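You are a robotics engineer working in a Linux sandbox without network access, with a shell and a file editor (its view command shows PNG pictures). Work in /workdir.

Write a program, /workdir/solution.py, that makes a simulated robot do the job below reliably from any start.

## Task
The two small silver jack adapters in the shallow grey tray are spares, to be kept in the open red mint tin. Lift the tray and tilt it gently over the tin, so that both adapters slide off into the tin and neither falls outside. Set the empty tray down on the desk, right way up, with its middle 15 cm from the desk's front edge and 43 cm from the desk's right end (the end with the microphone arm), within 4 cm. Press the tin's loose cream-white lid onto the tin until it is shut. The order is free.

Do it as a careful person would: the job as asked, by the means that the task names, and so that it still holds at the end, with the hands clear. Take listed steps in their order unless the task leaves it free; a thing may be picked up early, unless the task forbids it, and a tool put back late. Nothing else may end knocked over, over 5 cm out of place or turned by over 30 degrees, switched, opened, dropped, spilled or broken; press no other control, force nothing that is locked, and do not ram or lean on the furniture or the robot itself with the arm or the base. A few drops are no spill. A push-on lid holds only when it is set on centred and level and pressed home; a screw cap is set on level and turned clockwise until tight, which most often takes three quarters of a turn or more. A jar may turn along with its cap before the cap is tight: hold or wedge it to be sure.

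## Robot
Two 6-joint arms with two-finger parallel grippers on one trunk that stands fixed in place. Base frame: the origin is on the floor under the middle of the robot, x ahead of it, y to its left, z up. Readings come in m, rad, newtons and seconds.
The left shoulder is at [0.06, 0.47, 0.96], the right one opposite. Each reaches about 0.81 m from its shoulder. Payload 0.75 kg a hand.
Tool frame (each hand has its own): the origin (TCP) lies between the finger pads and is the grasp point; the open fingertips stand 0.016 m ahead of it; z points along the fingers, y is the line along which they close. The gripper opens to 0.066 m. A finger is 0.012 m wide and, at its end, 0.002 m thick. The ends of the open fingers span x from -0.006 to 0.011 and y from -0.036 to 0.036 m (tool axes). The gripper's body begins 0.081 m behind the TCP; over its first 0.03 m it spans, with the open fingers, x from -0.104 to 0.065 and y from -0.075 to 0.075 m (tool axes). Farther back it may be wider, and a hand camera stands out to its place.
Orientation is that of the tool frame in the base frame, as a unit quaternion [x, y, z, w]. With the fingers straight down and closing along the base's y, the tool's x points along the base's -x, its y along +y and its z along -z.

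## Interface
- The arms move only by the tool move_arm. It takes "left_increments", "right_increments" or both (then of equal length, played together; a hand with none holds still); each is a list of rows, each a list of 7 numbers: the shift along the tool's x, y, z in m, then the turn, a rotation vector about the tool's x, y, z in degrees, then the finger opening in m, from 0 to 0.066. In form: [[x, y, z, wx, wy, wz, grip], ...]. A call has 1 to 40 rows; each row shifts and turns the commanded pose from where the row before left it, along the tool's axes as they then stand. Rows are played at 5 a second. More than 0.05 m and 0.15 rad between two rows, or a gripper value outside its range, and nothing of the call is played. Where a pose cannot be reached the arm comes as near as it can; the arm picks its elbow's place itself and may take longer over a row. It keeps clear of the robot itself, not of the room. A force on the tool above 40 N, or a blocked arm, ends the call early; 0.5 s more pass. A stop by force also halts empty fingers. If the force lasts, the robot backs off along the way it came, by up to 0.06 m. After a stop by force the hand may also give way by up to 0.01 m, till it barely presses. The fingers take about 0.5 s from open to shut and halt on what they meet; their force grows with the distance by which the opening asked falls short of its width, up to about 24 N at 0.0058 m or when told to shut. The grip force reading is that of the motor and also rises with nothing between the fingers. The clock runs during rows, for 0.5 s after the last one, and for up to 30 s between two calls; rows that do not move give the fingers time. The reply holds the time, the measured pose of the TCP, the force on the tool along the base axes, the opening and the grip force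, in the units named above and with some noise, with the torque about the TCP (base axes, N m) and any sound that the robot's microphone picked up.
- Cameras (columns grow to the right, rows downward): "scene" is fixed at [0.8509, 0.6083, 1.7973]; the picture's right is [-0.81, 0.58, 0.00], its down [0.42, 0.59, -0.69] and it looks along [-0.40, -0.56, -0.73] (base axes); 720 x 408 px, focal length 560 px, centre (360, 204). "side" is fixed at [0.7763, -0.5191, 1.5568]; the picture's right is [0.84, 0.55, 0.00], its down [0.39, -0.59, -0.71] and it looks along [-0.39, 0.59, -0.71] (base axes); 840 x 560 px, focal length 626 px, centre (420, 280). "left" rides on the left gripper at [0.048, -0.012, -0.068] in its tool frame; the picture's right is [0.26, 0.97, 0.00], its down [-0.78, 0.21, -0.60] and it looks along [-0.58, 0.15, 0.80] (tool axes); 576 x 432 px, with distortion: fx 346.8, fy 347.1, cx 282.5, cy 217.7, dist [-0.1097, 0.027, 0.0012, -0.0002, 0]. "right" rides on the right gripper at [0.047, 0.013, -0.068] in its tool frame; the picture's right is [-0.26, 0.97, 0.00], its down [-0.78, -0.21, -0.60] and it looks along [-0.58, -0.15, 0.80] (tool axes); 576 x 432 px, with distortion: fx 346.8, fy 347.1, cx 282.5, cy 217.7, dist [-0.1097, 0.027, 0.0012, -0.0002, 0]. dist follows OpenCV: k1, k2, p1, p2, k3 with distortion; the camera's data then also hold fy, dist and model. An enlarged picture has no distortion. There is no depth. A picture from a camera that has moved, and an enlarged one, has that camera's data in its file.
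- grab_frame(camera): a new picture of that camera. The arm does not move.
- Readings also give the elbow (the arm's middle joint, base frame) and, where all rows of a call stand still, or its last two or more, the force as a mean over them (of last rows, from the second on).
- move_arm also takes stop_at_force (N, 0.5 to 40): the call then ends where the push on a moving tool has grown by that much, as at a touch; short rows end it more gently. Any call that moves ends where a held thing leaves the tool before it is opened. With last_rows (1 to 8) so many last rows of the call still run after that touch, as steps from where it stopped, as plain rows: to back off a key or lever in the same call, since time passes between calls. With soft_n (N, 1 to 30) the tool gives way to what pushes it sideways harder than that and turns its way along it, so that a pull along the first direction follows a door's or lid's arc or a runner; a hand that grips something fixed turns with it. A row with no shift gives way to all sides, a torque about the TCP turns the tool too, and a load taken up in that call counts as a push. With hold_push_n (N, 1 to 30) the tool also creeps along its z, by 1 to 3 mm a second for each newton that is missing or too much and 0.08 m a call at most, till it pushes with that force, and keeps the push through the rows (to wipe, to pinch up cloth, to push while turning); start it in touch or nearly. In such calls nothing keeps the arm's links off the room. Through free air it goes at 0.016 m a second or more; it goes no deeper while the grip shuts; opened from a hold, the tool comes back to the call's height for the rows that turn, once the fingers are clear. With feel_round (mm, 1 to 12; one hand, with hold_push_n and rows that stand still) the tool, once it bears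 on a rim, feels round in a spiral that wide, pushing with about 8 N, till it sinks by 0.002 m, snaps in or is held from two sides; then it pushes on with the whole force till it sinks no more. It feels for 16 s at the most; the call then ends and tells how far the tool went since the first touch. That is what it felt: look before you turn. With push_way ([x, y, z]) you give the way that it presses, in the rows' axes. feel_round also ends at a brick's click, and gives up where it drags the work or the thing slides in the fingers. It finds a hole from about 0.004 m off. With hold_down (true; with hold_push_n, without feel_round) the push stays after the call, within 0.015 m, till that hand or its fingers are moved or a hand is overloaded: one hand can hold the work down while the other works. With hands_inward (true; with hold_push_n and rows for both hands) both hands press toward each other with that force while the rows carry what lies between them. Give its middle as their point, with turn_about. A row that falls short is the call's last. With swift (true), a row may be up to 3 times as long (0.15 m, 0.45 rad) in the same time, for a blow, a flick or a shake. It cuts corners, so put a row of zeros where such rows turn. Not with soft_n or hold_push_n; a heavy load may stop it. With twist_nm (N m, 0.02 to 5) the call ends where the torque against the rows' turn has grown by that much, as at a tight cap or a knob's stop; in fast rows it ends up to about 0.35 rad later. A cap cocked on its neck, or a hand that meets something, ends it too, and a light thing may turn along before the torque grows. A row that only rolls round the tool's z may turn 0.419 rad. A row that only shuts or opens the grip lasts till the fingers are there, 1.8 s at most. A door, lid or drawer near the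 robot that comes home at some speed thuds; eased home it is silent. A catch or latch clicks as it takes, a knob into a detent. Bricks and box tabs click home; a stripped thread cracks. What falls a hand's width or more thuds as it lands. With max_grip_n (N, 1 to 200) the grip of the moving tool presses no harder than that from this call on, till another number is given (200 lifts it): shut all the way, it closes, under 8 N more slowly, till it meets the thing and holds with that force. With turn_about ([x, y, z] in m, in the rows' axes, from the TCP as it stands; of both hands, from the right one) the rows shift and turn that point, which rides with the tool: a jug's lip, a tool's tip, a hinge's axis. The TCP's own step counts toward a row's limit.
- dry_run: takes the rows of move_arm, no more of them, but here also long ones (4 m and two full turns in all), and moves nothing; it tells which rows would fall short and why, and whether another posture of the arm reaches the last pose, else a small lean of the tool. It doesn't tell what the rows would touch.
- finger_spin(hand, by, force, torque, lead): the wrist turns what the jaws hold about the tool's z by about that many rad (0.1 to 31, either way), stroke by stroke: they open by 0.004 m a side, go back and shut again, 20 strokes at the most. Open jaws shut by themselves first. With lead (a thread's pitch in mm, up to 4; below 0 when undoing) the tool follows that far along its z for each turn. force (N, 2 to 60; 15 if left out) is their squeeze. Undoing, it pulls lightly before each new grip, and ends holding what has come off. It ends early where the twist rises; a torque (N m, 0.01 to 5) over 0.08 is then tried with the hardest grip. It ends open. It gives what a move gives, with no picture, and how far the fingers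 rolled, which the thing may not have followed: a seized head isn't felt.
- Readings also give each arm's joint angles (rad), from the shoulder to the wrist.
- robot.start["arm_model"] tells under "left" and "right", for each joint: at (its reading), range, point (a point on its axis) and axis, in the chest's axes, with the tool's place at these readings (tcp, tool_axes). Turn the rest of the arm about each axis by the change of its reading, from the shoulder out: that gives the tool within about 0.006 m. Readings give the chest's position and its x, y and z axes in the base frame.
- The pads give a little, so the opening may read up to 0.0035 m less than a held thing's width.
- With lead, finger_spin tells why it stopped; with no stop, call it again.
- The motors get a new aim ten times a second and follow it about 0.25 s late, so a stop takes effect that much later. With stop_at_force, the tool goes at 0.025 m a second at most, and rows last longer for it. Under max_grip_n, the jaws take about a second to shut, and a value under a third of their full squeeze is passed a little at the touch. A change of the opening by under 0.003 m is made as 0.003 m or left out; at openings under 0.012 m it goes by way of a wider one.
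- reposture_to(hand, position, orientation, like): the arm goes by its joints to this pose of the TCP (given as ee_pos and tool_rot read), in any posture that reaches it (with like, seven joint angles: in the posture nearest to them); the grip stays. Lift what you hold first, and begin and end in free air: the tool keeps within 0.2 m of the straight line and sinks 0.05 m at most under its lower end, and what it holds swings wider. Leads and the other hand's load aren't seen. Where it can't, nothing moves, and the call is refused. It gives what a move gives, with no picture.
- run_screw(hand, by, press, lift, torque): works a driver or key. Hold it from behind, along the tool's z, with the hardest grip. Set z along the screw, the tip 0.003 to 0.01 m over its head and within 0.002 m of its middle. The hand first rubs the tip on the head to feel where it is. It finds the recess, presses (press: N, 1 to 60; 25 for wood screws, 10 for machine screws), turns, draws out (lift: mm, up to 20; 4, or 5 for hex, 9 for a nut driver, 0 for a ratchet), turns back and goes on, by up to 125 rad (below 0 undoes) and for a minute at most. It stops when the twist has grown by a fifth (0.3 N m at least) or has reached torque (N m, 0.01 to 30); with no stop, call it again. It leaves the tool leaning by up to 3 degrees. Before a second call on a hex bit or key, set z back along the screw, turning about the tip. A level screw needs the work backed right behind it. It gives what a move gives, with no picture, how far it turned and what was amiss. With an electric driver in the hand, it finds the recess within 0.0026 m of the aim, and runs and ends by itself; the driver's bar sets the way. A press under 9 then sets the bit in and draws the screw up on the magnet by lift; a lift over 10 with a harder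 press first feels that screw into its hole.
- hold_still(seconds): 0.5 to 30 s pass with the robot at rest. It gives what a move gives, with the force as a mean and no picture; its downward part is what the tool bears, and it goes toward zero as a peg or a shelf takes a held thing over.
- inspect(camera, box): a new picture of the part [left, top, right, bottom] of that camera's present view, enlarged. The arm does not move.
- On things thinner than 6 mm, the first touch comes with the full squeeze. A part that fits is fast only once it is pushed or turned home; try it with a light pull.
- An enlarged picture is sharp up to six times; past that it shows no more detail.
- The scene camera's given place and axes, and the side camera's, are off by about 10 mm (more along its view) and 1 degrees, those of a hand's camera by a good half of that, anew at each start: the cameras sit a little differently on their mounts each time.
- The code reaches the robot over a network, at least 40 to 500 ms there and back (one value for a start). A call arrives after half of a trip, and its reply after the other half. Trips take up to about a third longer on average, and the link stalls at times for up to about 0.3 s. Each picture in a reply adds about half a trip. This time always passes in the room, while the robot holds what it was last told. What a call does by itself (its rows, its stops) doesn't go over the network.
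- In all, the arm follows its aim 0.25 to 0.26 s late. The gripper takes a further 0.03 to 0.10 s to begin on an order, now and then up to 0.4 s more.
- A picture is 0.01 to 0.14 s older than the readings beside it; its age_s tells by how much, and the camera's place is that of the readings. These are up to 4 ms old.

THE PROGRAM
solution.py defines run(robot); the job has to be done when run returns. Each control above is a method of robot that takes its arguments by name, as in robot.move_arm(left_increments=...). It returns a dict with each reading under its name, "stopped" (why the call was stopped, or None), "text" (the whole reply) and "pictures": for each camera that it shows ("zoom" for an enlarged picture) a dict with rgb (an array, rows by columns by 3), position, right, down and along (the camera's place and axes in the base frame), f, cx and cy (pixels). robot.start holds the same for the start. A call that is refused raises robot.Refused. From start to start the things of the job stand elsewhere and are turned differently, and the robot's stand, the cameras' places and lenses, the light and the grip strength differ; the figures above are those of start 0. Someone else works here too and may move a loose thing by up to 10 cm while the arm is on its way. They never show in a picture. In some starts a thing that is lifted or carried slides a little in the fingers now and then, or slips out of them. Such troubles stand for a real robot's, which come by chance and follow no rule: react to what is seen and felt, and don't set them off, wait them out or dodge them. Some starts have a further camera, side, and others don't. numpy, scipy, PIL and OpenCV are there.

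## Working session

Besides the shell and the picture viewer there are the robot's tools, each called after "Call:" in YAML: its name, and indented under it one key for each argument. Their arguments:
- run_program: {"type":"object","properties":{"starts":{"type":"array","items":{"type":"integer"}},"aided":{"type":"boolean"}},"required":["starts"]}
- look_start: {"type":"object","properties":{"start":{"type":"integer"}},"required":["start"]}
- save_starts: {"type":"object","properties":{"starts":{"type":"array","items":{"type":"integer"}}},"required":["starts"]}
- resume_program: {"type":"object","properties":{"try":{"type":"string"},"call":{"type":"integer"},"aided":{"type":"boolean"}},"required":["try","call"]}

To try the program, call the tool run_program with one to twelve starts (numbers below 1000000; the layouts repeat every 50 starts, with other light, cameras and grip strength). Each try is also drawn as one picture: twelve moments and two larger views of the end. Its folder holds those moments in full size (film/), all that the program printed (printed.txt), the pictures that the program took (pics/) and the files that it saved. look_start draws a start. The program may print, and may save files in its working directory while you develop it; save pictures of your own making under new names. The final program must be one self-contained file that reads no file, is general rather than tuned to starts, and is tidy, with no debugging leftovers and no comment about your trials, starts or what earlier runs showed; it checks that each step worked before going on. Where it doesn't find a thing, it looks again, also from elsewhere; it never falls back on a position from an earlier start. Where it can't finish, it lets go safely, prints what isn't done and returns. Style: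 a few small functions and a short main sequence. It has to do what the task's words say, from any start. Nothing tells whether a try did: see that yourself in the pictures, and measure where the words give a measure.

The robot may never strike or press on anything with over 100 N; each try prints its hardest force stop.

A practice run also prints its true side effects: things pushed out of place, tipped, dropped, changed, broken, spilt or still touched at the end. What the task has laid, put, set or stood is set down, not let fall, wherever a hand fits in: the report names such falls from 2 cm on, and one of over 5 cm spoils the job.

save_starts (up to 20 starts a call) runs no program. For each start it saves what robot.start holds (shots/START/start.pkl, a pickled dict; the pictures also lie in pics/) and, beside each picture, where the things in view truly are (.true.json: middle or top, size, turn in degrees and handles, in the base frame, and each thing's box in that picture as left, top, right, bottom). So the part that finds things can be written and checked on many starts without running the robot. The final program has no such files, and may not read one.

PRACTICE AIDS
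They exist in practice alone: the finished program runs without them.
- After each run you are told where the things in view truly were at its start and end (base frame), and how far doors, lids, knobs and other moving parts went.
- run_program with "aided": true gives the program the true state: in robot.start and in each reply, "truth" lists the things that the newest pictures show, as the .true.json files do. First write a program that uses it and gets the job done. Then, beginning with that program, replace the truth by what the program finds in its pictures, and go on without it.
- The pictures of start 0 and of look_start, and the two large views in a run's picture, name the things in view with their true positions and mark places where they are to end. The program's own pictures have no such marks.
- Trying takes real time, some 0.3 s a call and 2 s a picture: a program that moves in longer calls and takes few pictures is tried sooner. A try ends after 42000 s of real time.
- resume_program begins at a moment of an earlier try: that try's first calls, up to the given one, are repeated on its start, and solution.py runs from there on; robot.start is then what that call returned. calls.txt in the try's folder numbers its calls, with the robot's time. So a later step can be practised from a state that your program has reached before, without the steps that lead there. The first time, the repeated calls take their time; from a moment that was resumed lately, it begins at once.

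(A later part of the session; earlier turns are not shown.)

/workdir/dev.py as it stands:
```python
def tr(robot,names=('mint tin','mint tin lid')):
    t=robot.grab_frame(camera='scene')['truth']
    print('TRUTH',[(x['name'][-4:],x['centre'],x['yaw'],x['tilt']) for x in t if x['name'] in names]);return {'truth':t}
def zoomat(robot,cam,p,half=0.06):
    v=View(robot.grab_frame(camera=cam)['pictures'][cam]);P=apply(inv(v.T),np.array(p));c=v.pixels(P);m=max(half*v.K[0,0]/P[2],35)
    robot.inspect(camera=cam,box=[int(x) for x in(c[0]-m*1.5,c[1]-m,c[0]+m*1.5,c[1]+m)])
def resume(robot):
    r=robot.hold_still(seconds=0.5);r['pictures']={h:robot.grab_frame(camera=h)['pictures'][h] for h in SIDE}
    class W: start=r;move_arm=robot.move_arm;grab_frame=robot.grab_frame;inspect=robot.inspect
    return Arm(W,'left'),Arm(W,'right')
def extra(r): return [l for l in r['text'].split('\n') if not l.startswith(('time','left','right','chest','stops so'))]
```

```bash
cd /workdir; cat src/d_steps.py src/e_job.py
```

```text
# ---------------------------------------------------------------- handling things

DESK = 0.8  # the height of its top
ON_TIN = shift(z=TIN.height)
PARK = {'left': hand(0.24, 0.3, 1.02, -40, 10), 'right': hand(0.22, -0.28, 0.97, 40, 15)}
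HAND_BODY = np.array([*product((-0.04, 0.04), (-0.075, 0.075), (-0.081, -0.11)),
                      *product((-0.104, 0.07), (-0.04, 0.04), (-0.07, -0.13))])
MICROPHONE = np.linspace((0.175, -0.16, 0.378), (0.208, -0.078, 0.455), 5)  # in the frame front
# A way to move a thing: the arm, its pose in the thing's frame, the width between its fingers,
# the poses that the thing is to pass, and a cost for ranking.
Plan = namedtuple('Plan', 'side grasp width way cost', defaults=[0])


def sight(arm, shape, guess, least, span=0.02, **options):
    """A thing's pose from an enlarged picture of the place where it should be."""
    T, seen = fit(arm.look(shape, guess, span + 0.01), shape, guess, span, **options)
    if seen < least:
        raise Trouble(f'the {shape.name} is not seen where it should be')
    return T


def find(arm, shape, near, radius):
    """A thing's pose, if it stands upright within a radius of near and in the camera's view."""
    picture, least = arm.look(), 0.8 if shape is LID else 0.55
    turns = range(0, 180, 10) if shape is TIN else (-5, 0, 5)
    for reach in (radius, radius / 3):
        with suppress(Trouble):
            T = sight(arm, shape, spot(picture, shape, near, reach), least, 0.025, turns=turns)
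            if tilt(T) < 15 and abs((T - near)[2, 3]) < 0.05:
                return facing(T, near)
    raise Trouble(f'the {shape.name} is not seen standing near its place')


class Handler:
    """The two arms, where each thing was last seen, and which arm first took it from where."""

    def __init__(self, robot):
        self.arms = {side: Arm(robot, side) for side in SIGN}
        self.at, self.homes, self.front = {}, {}, None
        self.faults = Trouble, robot.Refused

    def note(self, shape, T, like):
        """Keep a seen pose, set level at the height of another."""
        self.at[shape.name] = shift(z=(like - T)[2, 3]) @ level(T)

    def park(self, arm):
        if not np.allclose(arm.command, PARK[arm.side]):
            arm.opening = OPEN
            if arm.command[2, 3] < 0.92:
                arm.move(arm.viewpoint(shift(*arm.command[:2, 3], DESK + 0.02)), rest=0)
            arm.move(PARK[arm.side])

    def use(self, side):
        """An arm, once the other one is out of its way."""
        self.park(self.arms['left' if side == 'right' else 'right'])
        return self.arms[side]

    def search(self, arm, shape, radius, *places):
        """Look for a thing round some places, from above the robot and from several sides."""
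        for aside, near in product((0, -0.1, 0.08), places):
            x, y, z = near[:3, 3]
            arm.move(arm.aimed((0.12, y + aside * SIGN[arm.side], 1.15), (x, y, z)), rest=2)
            with suppress(Trouble):
                return self.note(shape, find(arm, shape, near, radius), near)
        raise Trouble(f'the {shape.name} is not found')

    def examine(self, arm, shape):
        """A thing's pose as an arm sees it from close by; it is searched for if it is gone."""
        arm.opening = OPEN
        for _ in range(3):
            near = self.at[shape.name]
            arm.move(arm.viewpoint(near @ shift(z=shape.height / 2)), rest=2)
            try:
                T = find(arm, shape, near, 0.14)
            except Trouble:
                on_tin = [ON_TIN @ self.at['tin']] if shape is LID else []
                self.search(arm, shape, 0.25, shift(z=DESK - near[2, 3]) @ near, *on_tin)
                continue
            self.note(shape, T, near)
            if apart(T, near) < 0.05:
                return T
        raise Trouble(f'the {shape.name} is not seen from close by')

    def strain(self, side, *poses):
        """Like stretch, and inf too if the arm would meet the desk, its shelf or its gear."""
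        x, y, z = np.vstack([apply(inv(self.front) @ T, HAND_BODY) for T in poses]).T
        floor = np.select([x > 0.378, y > 0.43, x > 0.28], [0.18, 0.1, 0.06], 0.03)
        gap = cdist(np.vstack([forearm(side, T) for T in poses]), apply(self.front, MICROPHONE)).min()
        if np.any(z < floor) or gap < 0.085:
            return np.inf
        return stretch(side, *poses) + 1000 * (max(x.max() - 0.355, 0) + max(0.1 - gap, 0))

    def choose(self, shape, plans):
        """The easiest of the plans, or None if none can be carried out."""
        T, best, least = self.at[shape.name], None, np.inf
        for plan in sorted(plans, key=lambda plan: plan.cost):
            if plan.cost < least:
                poses = [P @ plan.grasp for P in (T, LIFT @ T, *plan.way)]
                view = self.arms[plan.side].viewpoint(T)
                cost = plan.cost + 2 * self.strain(plan.side, view, hover(poses[0]), *poses)
                if cost < least:
                    best, least = plan, cost
        return best

    def confirm(self, shape, plans):
        """An arm's easiest plan once it has seen the thing from close by, and the pose it saw."""
        first = self.choose(shape, plans()) or next(iter(plans()))
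        for side in dict.fromkeys(plan.side for plan in (first, *plans())):
            T = self.examine(self.use(side), shape)
            plan = self.choose(shape, (plan for plan in plans() if plan.side == side))
            if plan:
                return plan, T
        raise Trouble(f'the {shape.name} is out of reach')

    def take(self, shape, plans):
        """Grasp a thing by the easiest plan. Returns that and the pose it was seen in."""
        plan, T = self.confirm(shape, plans)
        arm = self.arms[plan.side]
        arm.opening = min(plan.width + 0.028, OPEN)
        arm.move(hover(T @ plan.grasp), rest=2)
        T = sight(arm, shape, T, 0.15 if shape is TRAY else 0.3, 0.015, sway=0.02)
        if (self.at[shape.name] @ plan.grasp)[2, 3] < DESK + 0.04:
            arm.touch_down(shift(z=DESK - T[2, 3]) @ T @ plan.grasp)
            T = shift(z=(arm.pose - T @ plan.grasp)[2, 3]) @ T
        else:
            arm.settle(shift(z=0.03) @ T @ plan.grasp, height=0.006)
            arm.settle(T @ plan.grasp)
        arm.grip(plan.width)
        self.homes.setdefault(shape.name, (plan.side, self.at[shape.name]))
        return plan, T

    def carry(self, shape, plans, height=0.025):
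        """Move a thing low over the desk. If it slips out, it is looked for below the hand."""
        plan, T = self.take(shape, plans)
        arm, start, goal = self.arms[plan.side], self.at[shape.name], plan.way[-1]
        T = shift(*(goal - T)[:2, 3]) @ T @ turn('z', heading(goal) - heading(start))
        try:
            arm.lift(height)
            arm.follow(shift(z=height) @ T @ plan.grasp)
            arm.put(T @ plan.grasp)
        except Trouble:
            if not arm.holding:
                self.note(shape, arm.pose @ inv(plan.grasp), start)
            raise
        self.at[shape.name] = goal


# ---------------------------------------------------------------- the job

TRAY_GOAL = shift(0.15, 0.43)  # from the desk's front right corner
TRAY_TURN = turn('z', 65)  # how the tray is turned at its goal
WORK = turn('z', 85)  # how the tin is turned while it is filled and shut
POUR_GRASP = pinch(-(TRAY.length - TRAY_WALL) / 2, 0, TRAY_FLOOR + 0.012, -90, -25)
TILTS = (65, 70, 78, 86, 93, 100, 107, 114, 120)
LEANS = (10, 20, 30, 40, 50)
WALLS = (0, 90, 180, 270)


def end_grasp(z, flip, lean, skew=0):
    """A grasp across the tin or its lid, near one end so that the camera sees past it."""
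    return turn('z', flip) @ pinch(-0.02, 0, z, skew, lean)


def wall_grasp(shape, thickness, z, wall, flip, lean):
    """A pinch of the wall at the heading wall; past its middle, so that the next wall is cleared."""
    across = shape.width if wall % 180 else shape.length
    past = 0.008 * np.sign(flip) if shape is TIN else 0
    return turn('z', wall) @ pinch((across - thickness) / 2, past, z, flip, lean)


def tipped(angle):
    """The tray tilted toward its lip, the wall at +y: the lip at y = 0, the lowest edge at z = 0."""
    tray = turn('x', -angle)
    low = apply(tray, TRAY.hulls[0])[:, 2].min()
    lip = apply(tray, (0, TRAY.width / 2 - TRAY_WALL, TRAY.height))
    return shift(0, -lip[1], -low) @ tray


def pouring(angle, along=None):
    """The tray's pose in the tin's frame, with the adapter that is due to leave over the opening.

    The one farther from the lip comes to lie on the other and leaves first.
    """
    first, second = along or (0, 0)
    x = first + (second - first) * np.interp(angle, (100, 114), (0.2, 0.8))
    gap = np.interp(angle, (65, 86), (0.032, 0.015))
    return shift(-x, -0.011, TIN.height + gap) @ tipped(angle)


def pour_way(tray, tin, angle):
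    """The tray's way from the desk to above the tin; it is tilted by the angle while still low."""
    lip = tray @ inv(tipped(0))
    return [*(LIFT @ lip @ tipped(a) for a in (0, angle / 2, angle)),
            shift(z=0.1) @ lip @ tipped(angle), tin @ pouring(angle)]


class Job(Handler):
    """The steps of the job. Each raises Trouble unless it worked, and may then be tried again."""

    def __init__(self, robot):
        super().__init__(robot)
        self.corner = self.tray_from_afar = self.along = None
        self.poured = self.both_in = False
        self.push = 28

    def survey(self):
        """Calibrate the hands' cameras; find the tray, the desk's corner, the lid and the tin."""
        for side, spots in (('right', (0.19, 0.23, 0.15)), ('left', (0.29, 0.25, 0.33))):
            self.arms[side].calibrate(hand(x, -0.21 * SIGN[side], 1.08, -20, 5) for x in spots)
        self.search(self.arms['right'], TRAY, 0.25, shift(0.45, -0.13, DESK) @ TRAY_TURN)
        self.measure_desk()
        self.examine(self.arms['right'], TRAY)
        self.front = shift(*self.tray_goal()[:3, 3]) @ shift(-0.15, 0.115)
        front, arm = self.front[0, 3], self.use('left')
        self.search(arm, LID, 0.2, shift(front + 0.1, 0.15, DESK))
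        self.search(arm, TIN, 0.25, shift(front + 0.18, 0.05, DESK))
        self.examine(arm, LID)

    def measure_desk(self):
        """See the tray, what lies in it and the desk's corner, all from one place."""
        arm, near = self.use('right'), self.at['tray']
        front, end = near[:2, 3] - (0.16, 0.54) if self.corner is None else self.corner[:2, 3]
        arm.opening = 0
        for back, aside in ((0, 0), (0.03, 0.05), (-0.02, -0.04)):
            x, y = 0.1 - back, end + 0.3 + aside
            ahead = 0.44 * np.tan(np.arctan2(front - x, 0.44) + np.radians(26))
            arm.move(arm.aimed((x, y, DESK + 0.44), (x + ahead, y, DESK)), rest=3)
            with suppress(Trouble):
                T = facing(find(arm, TRAY, near, 0.14), TRAY_TURN)
                corner = level(inv(T) @ desk_corner(arm.look(), T))
                self.along = adapters_along(arm.look(TRAY, T, 0.005), T)
                self.note(TRAY, T, near)
                self.corner, self.tray_from_afar = self.at['tray'] @ corner, self.at['tray']
                return
        raise Trouble('the tray and the edges of the desk are not seen together')

    def tray_goal(self):
        """The tray's goal, as it holds for the latest view of the tray."""
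        goal = reread(self.corner @ TRAY_GOAL, self.tray_from_afar, self.at['tray'])
        return facing(shift(*goal[:2, 3], DESK) @ TRAY_TURN, self.at['tray'])

    def tray_plans(self):
        """The short walls are best to hold, since the adapters cannot roll against them."""
        goal = self.tray_goal()
        for lean, wall, flip in product((20, 35, 50), WALLS, (90, -90)):
            grasp = wall_grasp(TRAY, TRAY_WALL, TRAY_FLOOR + 0.012, wall, flip, lean)
            yield Plan('right', grasp, TRAY_WALL, [LIFT @ LIFT @ goal, goal], lean + wall % 180)

    def place_tray(self):
        """Shift the tray until it is seen at its goal."""
        for _ in range(4):
            if self.at['tray'] is not self.tray_from_afar:
                self.measure_desk()
            miss = inv(self.corner @ TRAY_GOAL @ TRAY_TURN) @ self.at['tray']
            if norm(miss[:2, 3]) < 0.021 and (self.poured or abs(heading(miss)) < 12):
                return
            self.carry(TRAY, self.tray_plans, 0.01)
        raise Trouble('the tray does not get to its goal')

    def bother(self, tin):
        """How hard it is to fill and shut the tin at a pose: 0 at best, inf if it cannot be done."""
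        tin = facing(tin, WORK)
        lid = ON_TIN @ tin @ end_grasp(0.011, 180, 30)
        crowding = max(0.17 - apart(tin, self.at['tray']), 0.115 - apart(tin, self.at['lid']), 0)
        if abs(heading(tin) - heading(WORK)) > 12 or tin[0, 3] < 0.4 or crowding > 0.035:
            return np.inf
        return (600 * crowding + self.strain('left', LIFT @ lid, lid)
                + self.strain('right', *(tin @ pouring(a) @ POUR_GRASP for a in TILTS[1::4])))

    def tin_plans(self):
        ys = sorted(np.arange(-0.1, 0.07, 0.01), key=abs)
        spots = [shift(x, y, DESK) @ WORK for x in (0.43, 0.455) for y in ys]
        bother, work = min(((self.bother(T), T) for T in spots), key=lambda pair: pair[0])
        for skew, lean, side, goal in product((0, 12, -12), LEANS, SIGN, (work, work @ turn('z', 180))):
            way, cost = [LIFT @ goal, goal], lean + 2 * abs(skew) + bother
            for flip in (0, 180):
                yield Plan(side, end_grasp(0.052, flip, lean, skew), TIN.width, way, cost)
            for wall, flip in product(WALLS, (90 + skew, -90 + skew)):
                yield Plan(side, wall_grasp(TIN, TIN_WALL, 0.062, wall, flip, lean), TIN_WALL, way, cost + 40)

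    def ready_tin(self):
        """Bring the tin to where both arms reach it well."""
        for _ in range(4):
            if self.bother(self.at['tin']) < 25:
                self.examine(self.use('left'), TIN)
                if self.bother(self.at['tin']) < 25:
                    return
            self.carry(TIN, self.tin_plans)
        raise Trouble('the tin does not get to a good place')

    def pour_plans(self):
        tray, tin = self.at['tray'], facing(self.at['tin'], WORK)
        return [Plan('right', POUR_GRASP, TRAY_WALL, pour_way(tray, tin, TILTS[0]))]

    def pour(self):
        """Tilt the tray over the tin, set it down again and see that it is empty."""
        if not self.poured:
            self.place_tray()
            self.ready_tin()
            arm, tin = self.use('right'), facing(self.at['tin'], WORK)
            arm.move(arm.viewpoint(tin @ shift(z=TIN.height / 2)), rest=2)
            tin = level(find(arm, TIN, tin, 0.06))
            _, home = self.take(TRAY, self.pour_plans)
            tin, grasp = self.tilt_tray(home, shift(z=(home - tin)[2, 3] + 0.01) @ tin)
            self.poured, tin = True, shift(z=0.02) @ tin
            way = tin @ pouring(TILTS[-1], self.along), *pour_way(home, tin, 90)[::-1]
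            arm.follow(*(T @ grasp for T in way))
            arm.put(home @ grasp)
        self.measure_desk()
        if self.along is not None:
            self.poured = False
            raise Trouble('an adapter has stayed in the tray')

    def watch_tin(self, angle):
        """The tin as the left camera sees it from where a tray with that tilt is not edge-on."""
        arm, near = self.arms['left'], facing(self.at['tin'], WORK)
        eye = (0.24, 0.15, 0.24) if angle < 90 else (0.19, 0.2, 0.21)
        arm.move(arm.aimed(apply(near, eye), apply(near, (0, -0.025, 0.155))), rest=2)
        tin = find(arm, TIN, near, 0.05)
        if apart(tin, near) > 0.03:
            raise Trouble('the tin has been moved')
        return tin

    def tilt_tray(self, home, tin):
        """Tilt the held tray step by step, each time until the left camera sees it in its place.

        Returns the tin's pose and the grasp on the tray as they then hold for the right arm.
        """
        arm, grasp = self.arms['right'], POUR_GRASP
        self.watch_tin(TILTS[0])
        arm.lift()
        arm.follow(*(T @ grasp for T in pour_way(home, tin, TILTS[0])[1:]))
        for angle in TILTS:
            aim, span = pouring(angle, self.along), 0.03 if angle < 75 else 0.015
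            for tolerance in (0.008, 0.01, 0.012, 0.015):
                arm.nudge(tin @ aim @ grasp, speed=0.05 if angle < 80 else 0.025)
                arm.settle(tin @ aim @ grasp, within=0.003)
                seen = self.watch_tin(angle)
                guess = seen @ inv(tin) @ arm.pose @ inv(grasp)
                tray = inv(seen) @ sight(self.arms['left'], TILTED_TRAY, guess, 0.3, span,
                                         turns=(-10, 0, 10, 20), axis='x', pull=0.3)
                tin = shift(*(arm.pose - tin @ tray @ grasp)[:3, 3]) @ tin
                grasp = inv(tin @ tray) @ arm.pose
                if norm((tray - aim)[:3, 3]) < tolerance:
                    break
            else:
                raise Trouble('the tray does not get to its place over the tin')
        return tin, grasp

    def look_into_tin(self):
        """Whether both adapters are seen in the tin from straight above."""
        tin = self.at['tin']
        arm, yaw = (self.use('right'), 0) if tin[1, 3] < 0.02 else (self.use('left'), 180)
        view, rings = arm.viewpoint(tin @ shift(z=TIN.height / 2)), 0
        arm.move(view, rest=0)
        for aside in (0, 0.01, -0.01):
            above = shift(*tin[:3, 3] + (aside, 0, 0.22)) @ turn('z', yaw) @ turn('x', 180) @ inv(arm.mount)
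            if rings < 4 and stretch(arm.side, view, above) < np.inf:
                arm.move(above)
                arm.settle(above, 0.004, 0.01)
                arm.move(rest=2)
                with suppress(Trouble):
                    tin = sight(arm, TIN, tin, 0.5, 0.025)
                    rings = dark_rings(arm.look(TIN, tin), tin)
        arm.move(view, rest=0)
        return rings >= 4

    def lid_plans(self):
        above = LIFT @ ON_TIN @ self.at['tin']
        risen = shift(z=(above - self.at['lid'])[2, 3]) @ self.at['lid']
        for lean, flip in product(LEANS, (0, 180)):
            goal = facing(above, WORK) @ turn('z', 180 + flip)
            yield Plan('left', end_grasp(0.011, flip, lean), LID.width, [risen, goal], lean)

    @property
    def lid_on_tin(self):
        return self.at['lid'][2, 3] > DESK + 0.03

    def set_lid(self):
        """Set the lid on the tin, steered by what the hand's camera sees of both. Returns its pose."""
        plan, T = self.take(LID, self.lid_plans)
        arm, sunk = self.arms['left'], shift(z=(T - self.at['lid'])[2, 3])
        arm.lift()
        grasp = inv(sight(arm, LID, arm.pose @ inv(plan.grasp), 0.3, 0.008)) @ arm.pose
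        tin, span = sunk @ plan.way[-1] @ inv(LIFT @ ON_TIN), 0.025
        backed_off = tin @ ON_TIN @ shift(z=0.008) @ grasp @ shift(z=-0.02)
        arm.follow(sunk @ plan.way[0] @ grasp, backed_off)
        for _ in range(5):
            arm.move(rest=2)
            lid = sight(arm, LID, arm.pose @ inv(grasp), 0.3, 0.006)
            tin = sight(arm, SHADED_TIN, tin, 0.15, span, hidden=apply(lid, ROUND_LID))
            grasp, span = inv(lid) @ arm.pose, 0.008
            goal = tin @ ON_TIN @ shift(z=0.016) @ grasp
            miss = inv(goal @ inv(grasp)) @ lid
            if norm(miss[:2, 3]) < 0.0012 and miss[2, 3] < 0.006 and abs(heading(miss)) < 1.5:
                break
            arm.settle(goal, 0.001, 0.004)
        self.note(TIN, facing(tin, self.at['tin']), self.at['tin'])
        self.at['lid'] = ON_TIN @ self.at['tin']
        return arm.put(shift(z=-0.016) @ goal, within=0.0015) @ inv(grasp)

    def press_lid(self, lid):
        """Press on the lid's middle with the shut fingers; harder from the second time on."""
        arm = self.arms['left']
        arm.set_fingers(0)
        top = shift(*lid[:3, 3]) @ pinch(0, 0, LID.height + 0.011, -55, 25)
        arm.touch_down(top)
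        arm.press(self.push)
        self.push = 36
        arm.settle(LIFT @ top, 0.005, 0.008)

    def lid_holds(self):
        """A shut lid lifts the tin, which then keeps its place in the hand's picture."""
        plans = [Plan(side, end_grasp(0.011, flip, lean), LID.width, [], lean + 10 * SIGN[side])
                 for lean, side, flip in product(LEANS, SIGN, (0, 180))]
        plan, T = self.take(LID, lambda: plans)
        if self.lid_on_tin:
            self.at['tin'] = facing(inv(ON_TIN) @ self.at['lid'], self.at['tin'])
        arm = self.arms[plan.side]
        standing = arm.look()
        arm.lift()
        lifted = arm.look()
        arm.put(T @ plan.grasp, within=0.0015)
        return self.lid_on_tin and red_unchanged(standing, lifted) > 0.65

    def shut_tin(self):
        """Set the lid on the tin, press it home and try it, unless it already holds."""
        if self.lid_on_tin and self.lid_holds():
            return
        if not self.lid_on_tin:
            self.ready_tin()
            self.both_in = self.both_in or self.look_into_tin()
        self.homes.setdefault('tin', ('left', self.at['tin']))
        self.press_lid(self.set_lid())
        if not self.lid_holds():
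            raise Trouble('the lid does not hold')

    def return_plans(self, seen):
        home = reread(self.homes['tin'][1], seen, self.at['lid'])
        for short, angle in product((0, 0.012, 0.024, 0.034), (0, 10, -10, 20, -20)):
            goal = shift(-short) @ home @ turn('z', angle) @ ON_TIN
            for lean, side, flip in product(LEANS, SIGN, (0, 180)):
                cost = lean + 2000 * short + 3 * abs(angle)
                yield Plan(side, end_grasp(-0.002, flip, lean), LID.width, [LIFT @ goal, goal], cost)

    def tin_at_home(self, distance, angle):
        """Whether the shut tin stands near its first place, for the arm that saw it there."""
        side, home = self.homes['tin']
        self.examine(self.use(side), LID)
        miss = inv(ON_TIN @ home) @ facing(self.at['lid'], home)
        return norm(miss[:3, 3]) < distance and abs(heading(miss)) < angle

    def return_tin(self):
        """Put the shut tin back where it stood, or as near to that as an arm reaches."""
        if not self.tin_at_home(0.02, 12):
            self.carry(LID, partial(self.return_plans, self.at['lid']))
            if not self.tin_at_home(0.042, 25):
                raise Trouble('the tin is not back in its place')

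    def attempt(self, step, tries=10):
        """Do a step; after trouble, let go safely and try it anew."""
        for _ in range(tries):
            try:
                step()
                return True
            except self.faults as trouble:
                print(f'Trouble: {trouble}.')
                self.clear()
        return False

    def clear(self):
        """Free both hands and take them off the desk."""
        for arm in self.arms.values():
            for _ in range(3):
                with suppress(*self.faults):
                    arm.let_go()
                    self.park(arm)
                    break


def run(robot):
    job = Job(robot)
    steps = [(job.survey, 'finding the things'),
             (job.pour, 'pouring the adapters into the tin'),
             (job.place_tray, 'setting the tray down at its goal'),
             (job.shut_tin, 'shutting the tin'),
             (job.return_tin, 'putting the tin back')]
    try:
        while steps and job.attempt(steps[0][0]):
            steps.pop(0)
    finally:
        job.clear()
    left = [name for _, name in steps] + ([] if job.both_in else ['seeing both adapters in the tin'])
    print(f'Not done: {", ".join(left)}.' if left else 'The job is done.')
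```

```bash
cd /workdir; cat src/b_vision.py; cat src/dev.py src/log.py
```

```text
# ---------------------------------------------------------------- seeing

def redness(r, g, b):
    return (r - 1.6 * g + 0.6 * np.minimum(b, g)) / (r + 25)


def greyness(r, g, b):
    return (np.minimum(r, b) + 1) / (np.maximum(r, b) + 15)


def whiteness(r, g, b):
    return b / 255


def woodiness(r, g, b):
    return (r - b) / 255


def darkness(r, g, b):
    return -np.log(r + 40)


def ring(length, width, radius, z):
    """The corner points of a level rectangle with rounded corners."""
    angles = np.radians([a + 90 * k for k in range(4) for a in (0, 30, 60, 90)])
    corners = np.repeat([[1, 1], [-1, 1], [-1, -1], [1, -1]], 4, 0)
    middles = corners * [length / 2 - radius, width / 2 - radius]
    return np.c_[middles + radius * np.c_[np.cos(angles), np.sin(angles)], np.full(16, z)]


# A shape stands out by a colour measure along the silhouette of one of its hulls, and round its
# hollows. The tray has four hulls, since its long and its short outer walls may each be lit or
# dark. The colour of a whole shape ends at its silhouette.
Shape = namedtuple('Shape', 'name length width height colour hulls hollows whole',
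                   defaults=[(), False])
TIN = Shape('tin', 0.065, 0.05, 0.07, redness,
            [np.r_[ring(0.065, 0.05, 0.003, 0), ring(0.065, 0.05, 0.003, 0.07)]])
SHADED_TIN = TIN._replace(hollows=[ring(0.061, 0.046, 0.001, 0.07)], whole=True)
LID = Shape('lid', 0.068, 0.053, 0.012, whiteness, [ring(0.068, 0.053, 0.003, 0.012)])
TRAY = Shape('tray', 0.15, 0.1, 0.014, greyness,
             [np.r_[ring(0.15, 0.1, 0.005, 0.014), ring(length, width, 0.005, 0)]
              for length, width in product((0.15, 0.1), (0.1, 0.05))])
TILTED_TRAY = TRAY._replace(hulls=TRAY.hulls[:1], whole=True)
ROUND_LID = np.r_[ring(0.072, 0.057, 0.003, -0.002), ring(0.072, 0.057, 0.003, 0.014)]
TRAY_WALL, TRAY_FLOOR, TIN_WALL = 0.0025, 0.0035, 0.002


class Picture:
    """A camera's picture with its lens and its pose."""

    def __init__(self, data):
        self.rgb = cv2.GaussianBlur(data['rgb'].astype(np.float32), (0, 0), 0.7)
        axes = np.array([data['right'], data['down'], data['along']]).T
        self.pose = frame(Rotation.from_matrix(axes).as_matrix(), data['position'])
        self.focal = np.array([data['f'], data.get('fy', data['f'])])
        self.centre = np.array([data['cx'], data['cy']]) - 0.5
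        self.distortion = data.get('dist', np.zeros(5))

    def colour(self, measure):
        return measure(*cv2.split(self.rgb)).astype(np.float32)

    def project(self, points):
        x, y, z = np.moveaxis(apply(inv(self.pose), points), -1, 0)
        x, y = np.clip([x, y] / np.maximum(z, 1e-6), -1.5, 1.5)
        k1, k2, p1, p2, _ = self.distortion
        r = x * x + y * y
        gain = 1 + k1 * r + k2 * r * r + 2 * (p1 * y + p2 * x)
        return np.stack([x * gain + p2 * r, y * gain + p1 * r], -1) * self.focal + self.centre

    def scale(self, T):
        """Pixels per metre at a pose."""
        return self.focal[0] / max((inv(self.pose) @ T)[2, 3], 0.05)


def sample(image, pixels):
    """The image's values at a grid of pixels; NaN outside the image."""
    return cv2.remap(image, pixels.astype(np.float32), None, cv2.INTER_LINEAR,
                     borderValue=(np.nan,) * 3)


def overhead(picture, measure, plane, xs, ys):
    """A colour measure as seen from above on a plane, with a row for each x."""
    grid = np.stack([*np.meshgrid(xs, ys, indexing='ij'), np.zeros((len(xs), len(ys)))], -1)
    return sample(picture.colour(measure), picture.project(apply(plane, grid)))


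def silhouette(picture, hull, T):
    """The edges that bound a hull in the picture, as pairs of points in its own frame."""
    pixels = picture.project(apply(T, hull)).astype(np.float32)
    order = cv2.convexHull(pixels, returnPoints=False).ravel()
    return list(zip(hull[order], hull[np.roll(order, -1)]))


def outline(picture, hull, hollows, T):
    """The silhouette of a hull and, running the other way round, those of its hollows."""
    inner = [(b, a) for hollow in hollows for a, b in silhouette(picture, hollow, T)]
    return silhouette(picture, hull, T) + inner


def tray_edges(picture, T):
    """Where the tray's foot and its bright rim may stand out."""
    foot = [(a, b) for a, b in silhouette(picture, TRAY.hulls[0], T) if a[2] + b[2] == 0]
    return foot + outline(picture, ring(0.15, 0.1, 0.005, 0.014), [ring(0.145, 0.095, 0.003, 0.014)], T)


def trace(picture, edges, T, spacing):
    """Points along the edges and the outward normal of each in the picture."""
    points, ways = [], []
    for a, b in edges:
        count = round(norm(b - a) / spacing)
        points += [a + (b - a) * (k + 0.5) / count for k in range(count)]
        ways += [b - a] * count
    points, ways = np.array(points), np.array(ways)
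    way = picture.project(apply(T, points + 0.01 * ways)) - picture.project(apply(T, points))
    return points, way[:, ::-1] * [1, -1] / (norm(way, axis=1, keepdims=True) + 1e-9)


def search(picture, image, edges, T, span, spacing):
    """For several depths: the best contrast across the edges within the span, and its pose."""
    steps = np.linspace(-span, span, 17)
    points, normals = trace(picture, edges, T, spacing)
    normals = normals * max(0.1 * span * picture.scale(T), 2)
    for depth in np.linspace(-1.2 * span, 1.2 * span, 7):
        shifts = np.array(list(product(steps, steps, [depth]))) @ picture.pose[:3, :3].T
        pixels = picture.project(apply(T, points) + shifts[:, None])
        contrast = sample(image, pixels - normals) - sample(image, pixels + normals)
        scores = np.clip(np.nan_to_num(contrast), -0.2, 0.2).mean(1)
        yield scores.max(), shift(*shifts[scores.argmax()]) @ T


def nearest_edges(image, pixels, normals, reach):
    """Where the image falls most steeply along each normal, and how far to trust that."""
    steps = np.arange(-reach - 3, reach + 3.1, 0.5)
    profiles = sample(image, pixels[:, None] + steps[:, None] * normals[:, None])
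    slopes = np.nan_to_num(-2 * gaussian_filter1d(profiles, 1.5, order=1, mode='nearest'))
    k = 6 + np.argmax(slopes[:, 6:-6] * (1 - 0.4 * (steps[6:-6] / reach) ** 2), 1)
    a, b, c = (slopes[np.arange(len(k)), k + i] for i in (-1, 0, 1))
    offsets = steps[k] + np.clip(0.25 * (a - c) / np.minimum(a - 2 * b + c, -1e-9), -0.5, 0.5)
    return pixels + offsets[:, None] * normals, (b > 0.015) * np.clip(b / 0.05, 0, 1)


def refine(picture, image, edges_at, T, spacing, leeway, reaches=(12, 8, 5, 3, 3)):
    """Fit a pose to the image's edges. Returns it and the share of edge points that agree."""
    prior, x = np.diag(np.array(leeway) ** -2.0), np.zeros(6)
    for reach in reaches:
        points, normals = trace(picture, edges_at(T @ twist(x)), T @ twist(x), spacing)
        pixels = picture.project(apply(T @ twist(x), points))
        found, trust = nearest_edges(image, pixels, normals, reach)

        def misfit(x):
            return ((picture.project(apply(T @ twist(x), points)) - found) * normals).sum(1)

        for _ in range(4):
            r = misfit(x)
            J = np.array([(misfit(x + 1e-5 * e) - r) / 1e-5 for e in np.eye(6)])
            weighted = J * trust / (1 + (4 * r / reach) ** 2) ** 2 / (reach / 2) ** 2
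            x = x - np.linalg.solve(weighted @ J.T + prior, weighted @ r + prior @ x)
    return T @ twist(x), np.mean(trust / (1 + (misfit(x) / 1.5) ** 4))


def wholeness(picture, image, shape, T):
    """From -1 to 1: how far the shape's colour ends at its silhouette and does not go on outside."""
    points, normals = trace(picture, silhouette(picture, shape.hulls[0], T), T, shape.length / 48)
    steps = np.array([-1.5, 1.5, 3, 5, 7, 9])[:, None, None] / 1000 * picture.scale(T)
    inside, *outside = sample(image, picture.project(apply(T, points)) + steps * normals)
    return np.clip(np.nan_to_num(inside - np.fmax.reduce(outside)) / 0.15, -1, 1).mean()


def fit(picture, shape, guess, span=0.02, turns=(0,), axis='z', sway=0.08, pull=0, hidden=None):
    """The pose of a shape near a guess, and the share of its outline that is seen there.

    The guess is shifted by up to the span and turned about the axis by each of the turns. A pull
    favours poses near it. What lies behind the hull of the hidden points is left out.
    """
    image, spacing = picture.colour(shape.colour), shape.length / 12
    leeway, fits = (0.03, 0.03, 0.03, sway, sway, sway), []
    if hidden is not None:
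        cv2.fillConvexPoly(image, cv2.convexHull(np.int32(picture.project(hidden))), np.nan)
    for hull in shape.hulls:
        edges_at = partial(outline, picture, hull, shape.hollows)
        starts = [start for T in (guess @ turn(axis, angle) for angle in turns)
                  for start in search(picture, image, edges_at(T), T, span, spacing)]
        starts = sorted(starts, key=lambda start: -start[0])[:4 + 3 * len(turns[:4])]
        fits += [refine(picture, image, edges_at, T, spacing / 4, leeway) for _, T in starts]
    if shape is TRAY:
        image, edges_at = picture.colour(whiteness), partial(tray_edges, picture)
        fits = [refine(picture, image, edges_at, T, spacing / 4, leeway, (5, 3, 3)) for T, _ in fits]
    merits = [seen + shape.whole * wholeness(picture, image, shape, T)
              - pull * (norm((T - guess)[:3, 3]) / span) ** 2 for T, seen in fits]
    return fits[np.argmax(merits)]


def spot(picture, shape, near, radius):
    """The likeliest pose of a shape that stands in the plane of near, within a radius of it."""
    cell, hull = 0.003, shape.hulls[0]
    steps, height = np.arange(-radius - 0.1, radius + 0.1, cell), hull[:, 2].mean()
    plane = shift(*near[:3, 3]) @ shift(z=height)
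    image = overhead(picture, shape.colour, plane, steps, steps)
    unseen = np.isnan(image) | (np.hypot(steps[:, None], steps) > radius)
    image = np.nan_to_num(image, nan=np.nanmedian(np.r_[image.ravel(), 0]))
    ray, grid, best = (plane - picture.pose)[:3, 3], np.mgrid[-40:41, -40:41], (-np.inf, near)
    for angle in range(0, 180, 10):
        corners = apply(turn('z', angle), hull) - np.outer(hull[:, 2] - height, ray / ray[2])
        polygon = cv2.convexHull(np.int32(corners[:, 1::-1] / cell + 40.5))
        inside = cv2.fillConvexPoly(np.zeros((81, 81)), polygon, 1)
        rim = cv2.dilate(inside, np.ones((9, 9))) - inside
        x, y = np.tensordot(turn('z', -angle)[:2, :2] / [[shape.length], [shape.width]], grid, 1)
        masks = [inside] + [rim * (a > np.abs(b)) for a, b in ((x, y), (-x, y), (y, x), (-y, x))]
        middle, *sides = (cv2.filter2D(image, -1, mask / mask.sum()) for mask in masks)
        score = np.where(unseen, -np.inf, 2 * middle - np.mean(sides, 0) - np.max(sides, 0))
        i, j = np.unravel_index(score.argmax(), score.shape)
        if score[i, j] > best[0]:
            best = score[i, j], shift(*near[:3, 3]) @ shift(steps[i], steps[j]) @ turn('z', angle)
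    return facing(best[1], near)


def desk_corner(picture, tray):
    """The desk's front right corner, x pointing away, seen in the plane that the tray lies on."""
    plane = tray @ turn('z', -heading(tray))
    xs, ys = np.arange(-0.35, 0.3, 0.002), np.arange(-0.75, 0.1, 0.002)
    views = {angle: overhead(picture, lambda r, g, b: g, plane @ turn('z', angle), xs, ys)
             for angle in np.arange(-9, 9.1, 0.5)}
    wood = overhead(picture, woodiness, plane, xs, ys) > 0.2
    fronts, ends = [], []
    for angle, view in views.items():
        rise = np.nan_to_num((view[4:] - view[:-4]) * wood[4:])[:, ys > -0.35].mean(1)
        fronts.append((rise.max(), angle, xs[2 + rise.argmax()]))
    front_rise, front_angle, x = max(fronts)
    for angle, view in views.items():
        rise = np.nan_to_num(view[:, 6:] - view[:, :-6])[np.abs(xs - x - 0.15) < 0.08].mean(0)
        rise *= (ys[3:-3] < -0.2) * (abs(angle - front_angle) <= 2)
        ends.append((rise.max(), ys[3 + rise.argmax()]))
    end_rise, y = max(ends)
    if min(front_rise, end_rise) < 20:
        raise Trouble('the edges of the desk are not seen')
    return plane @ turn('z', front_angle) @ shift(x, y - 0.015)  # the end is seen a little short


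def adapters_along(picture, tray):
    """The x of the adapter toward the tray's -y and of the other one; None if it is empty."""
    xs, ys = np.arange(-0.066, 0.066, 0.001), np.arange(-0.046, 0.046, 0.001)
    image = np.nan_to_num(overhead(picture, darkness, tray @ shift(z=0.008), xs, ys))
    lines = np.uint8(cv2.morphologyEx(image, cv2.MORPH_TOPHAT, np.ones((9, 9))) > 0.13)
    blob = cv2.morphologyEx(lines, cv2.MORPH_CLOSE, np.ones((9, 9)), borderValue=0)
    blob = cv2.morphologyEx(blob, cv2.MORPH_OPEN, np.ones((5, 5)), borderValue=0)
    x = xs[np.nonzero(blob.T)[1]]
    return [half.mean() for half in np.array_split(x, 2)] if len(x) > 80 else None


def dark_rings(picture, tin):
    """How many dark rings of adapters are seen on the tin's floor; each shows two or three."""
    xs, ys = np.arange(-0.03, 0.03, 0.0005), np.arange(-0.022, 0.022, 0.0005)
    image = overhead(picture, lambda r, g, b: -np.log(b + 40), tin @ shift(z=0.008), xs, ys)
    lines = cv2.morphologyEx(np.nan_to_num(image), cv2.MORPH_TOPHAT, np.ones((5, 1))) > 0.2
    lines = cv2.morphologyEx(np.uint8(lines), cv2.MORPH_OPEN, np.ones((1, 3)))
    return cv2.connectedComponents(cv2.dilate(lines, np.ones((3, 3))))[0] - 1


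def red_unchanged(before, after):
    """The share of a picture's red pixels that are about as bright in a later one."""
    change = np.log((after.rgb[..., 0] + 10) / (before.rgb[..., 0] + 10))
    return np.mean(np.abs(change[before.colour(redness) > 0.3]) < 0.3)


def finger_edges(opening):
    """The edges of both fingers' ends that a hand's camera sees, in the tool frame."""
    corners = np.array([[10.7, 9.3, -1.1], [6.2, 1.9, 18.9], [6.2, -0.1, 18.9],
                        [-3.4, -0.1, 18.9], [-10.8, 1.9, -1.1]]) / 1000 + [0, opening / 2, 0]
    edges = [(corners[i + 1], corners[i]) for i in (0, 2, 3)]
    return edges + [(b * [1, -1, 1], a * [1, -1, 1]) for a, b in edges]




# ---- dev
import pickle
np.set_printoptions(precision=4,suppress=True,linewidth=200)
LOG=[];TRUTH={}
def show(T): return 'mm %s deg %s'%((T[:3,3]*1000).round(1),Rotation.from_matrix(T[:3,:3]).as_euler('xyz',degrees=True).round(1))
NAMES={'tin':'mint tin','lid':'mint tin lid','tray':'badge blank tray'}
def true(n,truth=None):
    t=[t for t in (truth or TRUTH['all'].values()) if t['name']==NAMES.get(n,n)][0]
    return shift(*(np.array(t['centre'])-[0,0,t['size'][2]/2]))@turn('z',t['yaw'])
class Spy:
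    def __init__(s,robot):
        s.robot=robot;s.start=robot.start;s.Refused=robot.Refused;TRUTH['all']={};s.note(robot.start);s.n=0
    def note(s,r):
        for t in r.get('truth') or []: TRUTH['all'][t['name']]=t
        if r.get('truth'): TRUTH['last']=r['truth']
        for k,p in (r.get('pictures') or {}).items(): TRUTH['pic']=p
        TRUTH['time']=r.get('time_s')
        for line in r.get('text','').split('\n'):
            if 'say' in globals() and any(w in line.lower() for w in ('click','thud','sound','heard','slip')): say('SOUND',line[:200])
    def __getattr__(s,k):
        f=getattr(s.robot,k)
        def g(**a):
            r=f(**a);s.note(r);s.n+=1;TRUTH['call']=s.n;return r
        return g
def keep(tag,picture,**k): LOG.append(dict(tag=tag,pic=TRUTH['pic'],pose=picture.pose,truth=dict(TRUTH['all']),last=TRUTH.get('last'),**k))
def dump():
    for e in LOG: e['pic']=dict(e['pic'],rgb=None,jpg=cv2.imencode('.jpg',e['pic']['rgb'],[cv2.IMWRITE_JPEG_QUALITY,97,cv2.IMWRITE_JPEG_SAMPLING_FACTOR,cv2.IMWRITE_JPEG_SAMPLING_FACTOR_444])[1])
    pickle.dump(LOG,open('log.pkl','wb'))
def tr(robot,names=('mint tin','mint tin lid'),cam='scene'):
    t=robot.grab_frame(camera=cam)['truth']
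    print('TRUTH',[(x['name'][-4:],x['centre'],x['yaw'],x['tilt']) for x in t if x['name'] in names]);return t

import sys,traceback,time
_fit,_marks,_run,_corner,_refine=fit,adapters_along,run,desk_corner,refine
OUT=open('trace.txt','w')
def say(*a): print(TRUTH.get('call'),*a,file=OUT,flush=True)
def mm(v): return ','.join('%.0f'%(x*1000) for x in v)
def show(T): return mm(T[:3,3])+'/'+','.join('%.0f'%a for a in Rotation.from_matrix(T[:3,:3]).as_euler('xyz',degrees=True))
def fit(picture,shape,guess,span=0.02,turns=(0,),axis='z',sway=0.08,pull=0,hidden=None):
    T,q=_fit(picture,shape,guess,span,turns,axis,sway,pull,hidden)
    f=sys._getframe(3);tag=f.f_code.co_name if f.f_code.co_name!='find' else f.f_back.f_code.co_name
    name='tilted' if shape is TILTED_TRAY else shape.name
    keep(tag,picture,T=T,shape=name,seen=q,guess=guess,span=span,turns=turns,sway=sway,pull=pull,hidden=hidden,call=TRUTH['call'])
    try: t=true(shape.name);e='E %s/%.0f'%(mm(apply(T,(0,0,shape.height/2))-apply(t,(0,0,shape.height/2))),heading(inv(facing(t,T))@T))
    except Exception: e=''
    say('#%d'%(len(LOG)-1),tag,name,'%.2f'%q,show(T),'G',mm((T-guess)[:3,3]),e)
    return T,q
def refine(picture,image,edges_at,T,spacing,leeway,*a):
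    T,q=_refine(picture,image,edges_at,T,spacing,leeway,*a)
    if spacing==0.001: keep('cal',picture,seen=q,tool=T);say('#%d'%(len(LOG)-1),'cal %.2f'%q)
    return T,q
def probe(eye,angle):
    t=eye.robot.grab_frame(camera='left').get('truth')
    if not t: return
    g=lambda n:[x for x in t if x['name']==n]
    if not(g('mint tin') and g('badge blank tray')): return
    tin=facing(true('tin',t),WORK);tr_=g('badge blank tray')[0];th=tr_['tilt'];c=apply(inv(tin),tr_['centre']);R=turn('x',-th)
    lip=c+apply(R,(0,.0475,.007));low=c[2]+min(apply(R,(0,.05,.007))[2],apply(R,(0,.05,-.007))[2])-.07
    say('POUR',angle,th,'tin',mm(tin[:2,3]),'lip',mm(lip[:2]),'gap',mm([low]),'ad',[mm(apply(inv(tin),x['centre'])) for x in g('jack adapter')])
def adapters_along(picture,tray):
    m=_marks(picture,tray);keep('marks',picture,T=tray,shape='tray',seen=m[0] if m else 0);say('#%d'%(len(LOG)-1),'marks',m and mm(m));return m
_red=red_unchanged
def red_unchanged(a,b):
    r=_red(a,b);say('red_unchanged %.2f'%r);return r
_rings=dark_rings
def dark_rings(picture,tin):
    n=_rings(picture,tin);keep('above',picture,T=tin,shape='tin',seen=n);say('#%d'%(len(LOG)-1),'rings',n);return n
_sight=sight
def sight(arm,shape,guess,least,span=0.02,**o):
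    if shape is TILTED_TRAY: probe(arm,sys._getframe(1).f_locals['angle'])
    return _sight(arm,shape,guess,least,span,**o)
def desk_corner(picture,tray):
    keep('desk',picture,T=tray,shape='tray');return _corner(picture,tray)
def wrap(cls,name,after=None):
    f=getattr(cls,name)
    def g(s,*a,**k):
        try: r=f(s,*a,**k)
        except Trouble as t: say(name,'TROUBLE',t);raise
        if after: after(s,r,*a,**k)
        return r
    g.__name__=name;setattr(cls,name,g)
def state():
    return [(n,mm(true(n)[:3,3]),round(heading(true(n)))) for n in('tin','lid') if NAMES[n] in TRUTH['all']]
wrap(Arm,'touch_down',lambda s,r,goal,*a:say('touch',s.side,mm((s.pose-goal)[:3,3]),round(s.reading[s.side+'_contact_force'][2])))
wrap(Arm,'grip',lambda s,r,w:say('grip',s.side,s.width))
wrap(Arm,'press',lambda s,r,f:say('press',f,s.reading['stopped']))
MOV=open('moves.txt','w')
def mv(s,r,*a,**k):
    f=sys._getframe(3);n=f.f_code.co_name+'<'+f.f_back.f_code.co_name+'<'+f.f_back.f_back.f_code.co_name
    print(TRUTH['call'],s.side[0],n,'pose',','.join('%.1f'%(x*1000) for x in s.pose[:3,3]),'cmd-pose',mm((s.command-s.pose)[:3,3]),'F',np.round(s.reading[s.side+'_contact_force']).astype(int).tolist(),'q',np.degrees(s.reading[s.side+'_joint angles']).round().astype(int).tolist(),'lag',s.lag.round(1).tolist(),'w',s.width,file=MOV,flush=True)
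wrap(Arm,'move',mv)
_move=Arm.move
def move(s,*poses,**k):
    if s.side=='right' and poses and 'studio desk' in TRUTH['all']:
        P=[s.command,*poses];way=[T for A,B in zip(P,P[1:]) for T in between(A,B,.02)]
        g=cdist(np.vstack([forearm('right',T) for T in way]),MICROPHONE+np.r_[TRUTH['all']['studio desk']['top']]-(.18,.172,0)).min()
        if g<.088: say('MIC',round(g*1000),sys._getframe(1).f_code.co_name)
    return _move(s,*poses,**k)
Arm.move=move
wrap(Job,'take',lambda s,r,shape,p:say('took',shape.name,r[0].side,'lean %.0f'%(180-tilt(r[0].grasp)),'to',show(r[0].way[-1]) if r[0].way else ''))
wrap(Job,'measure_desk',lambda s,r:say('DESK',show(s.corner),'tray rel',show(inv(s.corner)@s.at['tray']),'true',mm(true('tray')[:2,3]-np.array(TRUTH['all']['studio desk']['top'][:2])+[.18,.72]) if 'studio desk' in TRUTH['all'] else ''))
wrap(Job,'attempt',lambda s,r,step:say('==== STEP',step.__name__,r,state()))
def lidprobe(s,r,*a):
    t=s.arms['left'].robot.grab_frame(camera='left').get('truth')
    if t:
        try: say('LIDON',show(inv(facing(true('tin',t),WORK))@facing(true('lid',t),WORK)))
        except Exception: pass
wrap(Job,'set_lid',lidprobe)
wrap(Arm,'play',lambda s,r,*a: r and say('STOP',s.side,'elbow %.0f'%s.joints[2],r[:80]))
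def run(robot):
    try: _run(Spy(robot))
    finally: dump()
```

```bash
cd /workdir/runs/039_start8; ls; cat printed.txt | head -20; head -70 trace.txt | cut -c1-200
```

```text
calls.txt
film
film.png
log.pkl
moves.txt
pics
printed.txt
solution.py
trace.txt
Trouble: the right arm has stopped in row 1 (right hand): the held thing left the tool; the commanded pose is now the measured one.
Trouble: the tray and the edges of the desk are not seen together.
Trouble: the tray and the edges of the desk are not seen together.
Trouble: the tray and the edges of the desk are not seen together.
Trouble: the tray and the edges of the desk are not seen together.
Trouble: the tray and the edges of the desk are not seen together.
Trouble: the tray and the edges of the desk are not seen together.
Trouble: the tray and the edges of the desk are not seen together.
Trouble: the tray and the edges of the desk are not seen together.
Trouble: the tray and the edges of the desk are not seen together.
Not done: pouring the adapters into the tin, setting the tray down at its goal, shutting the tin, putting the tin back, seeing both adapters in the tin.
2 #0 cal 0.99
4 #1 cal 0.98
7 #2 search tray 0.84 402,-122,796/0,-1,91 G -4,-2,-4 E 2,8,-4/1
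11 #3 measure_desk tray 0.75 397,-122,796/0,-1,91 G -2,-3,-4 E -3,8,-4/1
13 #5 marks 7,-12
13 DESK 247,-675,800/0,0,1 tray rel 160,551,0/0,0,90 true 160,550
16 #6 examine tray 0.77 401,-124,797/0,-0,92 G -2,-6,-3 E 1,6,-3/2
20 #7 search lid 0.99 402,146,791/-1,1,91 G 8,-1,-9 E 2,-4,-9/1
23 #8 search tin 0.87 533,97,792/1,1,177 G 1,-2,-8 E 3,-3,-8/1
26 #9 examine lid 0.96 402,145,799/1,-1,-89 G 3,-0,-1 E 2,-5,-1/1
26 ==== STEP survey True [('tin', '530,101,800', 176), ('lid', '400,150,800', -90)]
30 #10 measure_desk tray 0.73 397,-122,796/0,-1,91 G -4,-3,-4 E -3,8,-4/1
32 #12 marks 8,-12
32 DESK 247,-676,800/0,0,1 tray rel 160,551,-0/0,0,90 true 160,550
35 #13 examine tray 0.76 401,-124,797/0,-0,92 G -2,-6,-3 E 1,6,-3/2
37 #14 take tray 0.25 405,-128,798/-0,-0,91 G 4,-4,1 E 5,2,-2/1
46 touch right 1,0,-4 8
47 grip right 0.0023
47 took tray right lean 20 to 393,-245,800/0,0,65
57 touch right 2,-0,-0 7
63 #15 measure_desk tray 0.76 386,-248,795/1,-0,66 G -1,-3,-5 E -1,8,-5/1
65 #17 marks 16,-4
65 DESK 250,-679,800/0,0,1 tray rel 148,427,0/0,0,64 true 147,424
69 #18 examine tin 0.77 536,95,798/-1,-1,-3 G -16,7,-2 E 5,-5,-2/1
71 #19 take tin 0.76 534,97,797/-1,-0,-3 G -2,1,-1 E 4,-3,-3/1
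74 grip left 0.0488
74 took tin left lean 20 to 430,-0,800/0,0,-95
86 touch left 1,-2,-2 14
92 #20 examine tin 0.92 435,-2,798/1,-1,-95 G -13,10,-2 E 4,-7,-2/1
96 #21 pour tin 0.98 433,14,796/0,0,85 G -10,-11,-4 E 2,8,-4/1
99 #22 examine tray 0.76 389,-251,796/0,-0,66 G -3,-6,-4 E 2,5,-4/1
101 #23 take tray 0.29 387,-254,795/0,-0,66 G -2,-3,-2 E -0,2,-5/1
111 touch right 1,1,-7 9
112 grip right 0.0023
112 took tray right lean 25 to 479,-6,947/-65,0,85
115 #24 watch_tin tin 0.98 438,-5,800/-0,2,84 G -6,12,-0 E 7,-10,-0/0
121 STOP right elbow 132 stopped in row 1 (right hand): the held thing left the tool; the commanded pose 
121 move TROUBLE the right arm has stopped in row 1 (right hand): the held thing left the tool; the commanded pose is now the measured one
126 #25 measure_desk tray 0.47 397,-375,804/-5,2,61 G 5,-7,4 E -0,6,4/0
127 #26 measure_desk tray 0.05 390,-318,768/2,-0,105 G 13,-23,-32 E -7,62,-32/44
130 #27 measure_desk tray 0.53 418,-378,769/-4,0,62 G 26,-11,-31 E 20,2,-31/1
131 #28 measure_desk tray 0.15 402,-287,742/3,1,61 G 25,-16,-58 E 6,93,-58/-0
134 #29 measure_desk tray 0.45 402,-372,791/-3,1,62 G 29,-14,-9 E 5,8,-9/1
135 #30 measure_desk tray 0.05 392,-317,772/-0,0,105 G 9,-22,-28 E -5,63,-28/44
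135 measure_desk TROUBLE the tray and the edges of the desk are not seen together
139 #31 measure_desk tray 0.48 398,-375,803/-5,2,62 G -0,-7,3 E 0,6,3/1
140 #32 measure_desk tray 0.05 399,-317,767/-1,-0,104 G 22,-21,-33 E 2,63,-33/43
143 #33 measure_desk tray 0.54 418,-379,769/-4,0,62 G 26,-11,-31 E 21,2,-31/1
144 #34 measure_desk tray 0.04 398,-269,780/1,2,44 G 18,20,-20 E 2,111,-20/-17
147 #35 measure_desk tray 0.48 395,-376,804/-4,2,62 G 21,-20,4 E -2,4,4/1
148 #36 measure_desk tray 0.04 391,-296,824/-0,-1,30 G -16,-4,24 E -6,84,24/-31
148 measure_desk TROUBLE the tray and the edges of the desk are not seen together
152 #37 measure_desk tray 0.23 344,-345,797/2,0,63 G -6,5,-3 E -53,35,-3/2
153 #38 measure_desk tray 0.05 396,-320,766/2,-0,100 G 16,-25,-34 E -1,60,-34/39
156 #39 measure_desk tray 0.53 418,-379,768/-4,0,62 G 26,-8,-32 E 21,1,-32/1
157 #40 measure_desk tray 0.15 396,-284,756/3,1,61 G 31,5,-44 E -0,96,-44/-0
160 #41 measure_desk tray 0.45 402,-372,791/-3,2,62 G 26,-14,-9 E 5,8,-9/1
161 #42 measure_desk tray 0.05 401,-292,802/-2,0,30 G -6,1,2 E 4,88,2/-31
161 measure_desk TROUBLE the tray and the edges of the desk are not seen together
165 #43 measure_desk tray 0.47 397,-375,804/-5,2,61 G 5,-7,4 E -0,5,4/0
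166 #44 measure_desk tray 0.05 390,-318,768/1,-0,105 G 13,-23,-32 E -7,62,-32/44
169 #45 measure_desk tray 0.52 418,-379,768/-4,0,62 G 26,-8,-32 E 21,1,-32/1
170 #46 measure_desk tray 0.13 382,-286,768/3,2,61 G 17,4,-32 E -14,94,-32/-0
173 #47 measure_desk tray 0.47 395,-376,802/-4,2,62 G 22,-20,2 E -2,5,2/1
174 #48 measure_desk tray 0.05 394,-312,751/1,0,105 G 11,-17,-49 E -3,68,-49/44
174 measure_desk TROUBLE the tray and the edges of the desk are not seen together
178 #49 measure_desk tray 0.47 397,-375,804/-5,2,62 G 6,-7,4 E -0,6,3/1
179 #50 measure_desk tray 0.04 393,-318,764/-1,-0,104 G 16,-22,-36 E -4,62,-36/43
182 #51 measure_desk tray 0.52 418,-379,769/-4,0,62 G 26,-8,-31 E 21,2,-31/1
183 #52 measure_desk tray 0.14 383,-287,767/3,1,61 G 15,-3,-33 E -14,93,-33/-0
```

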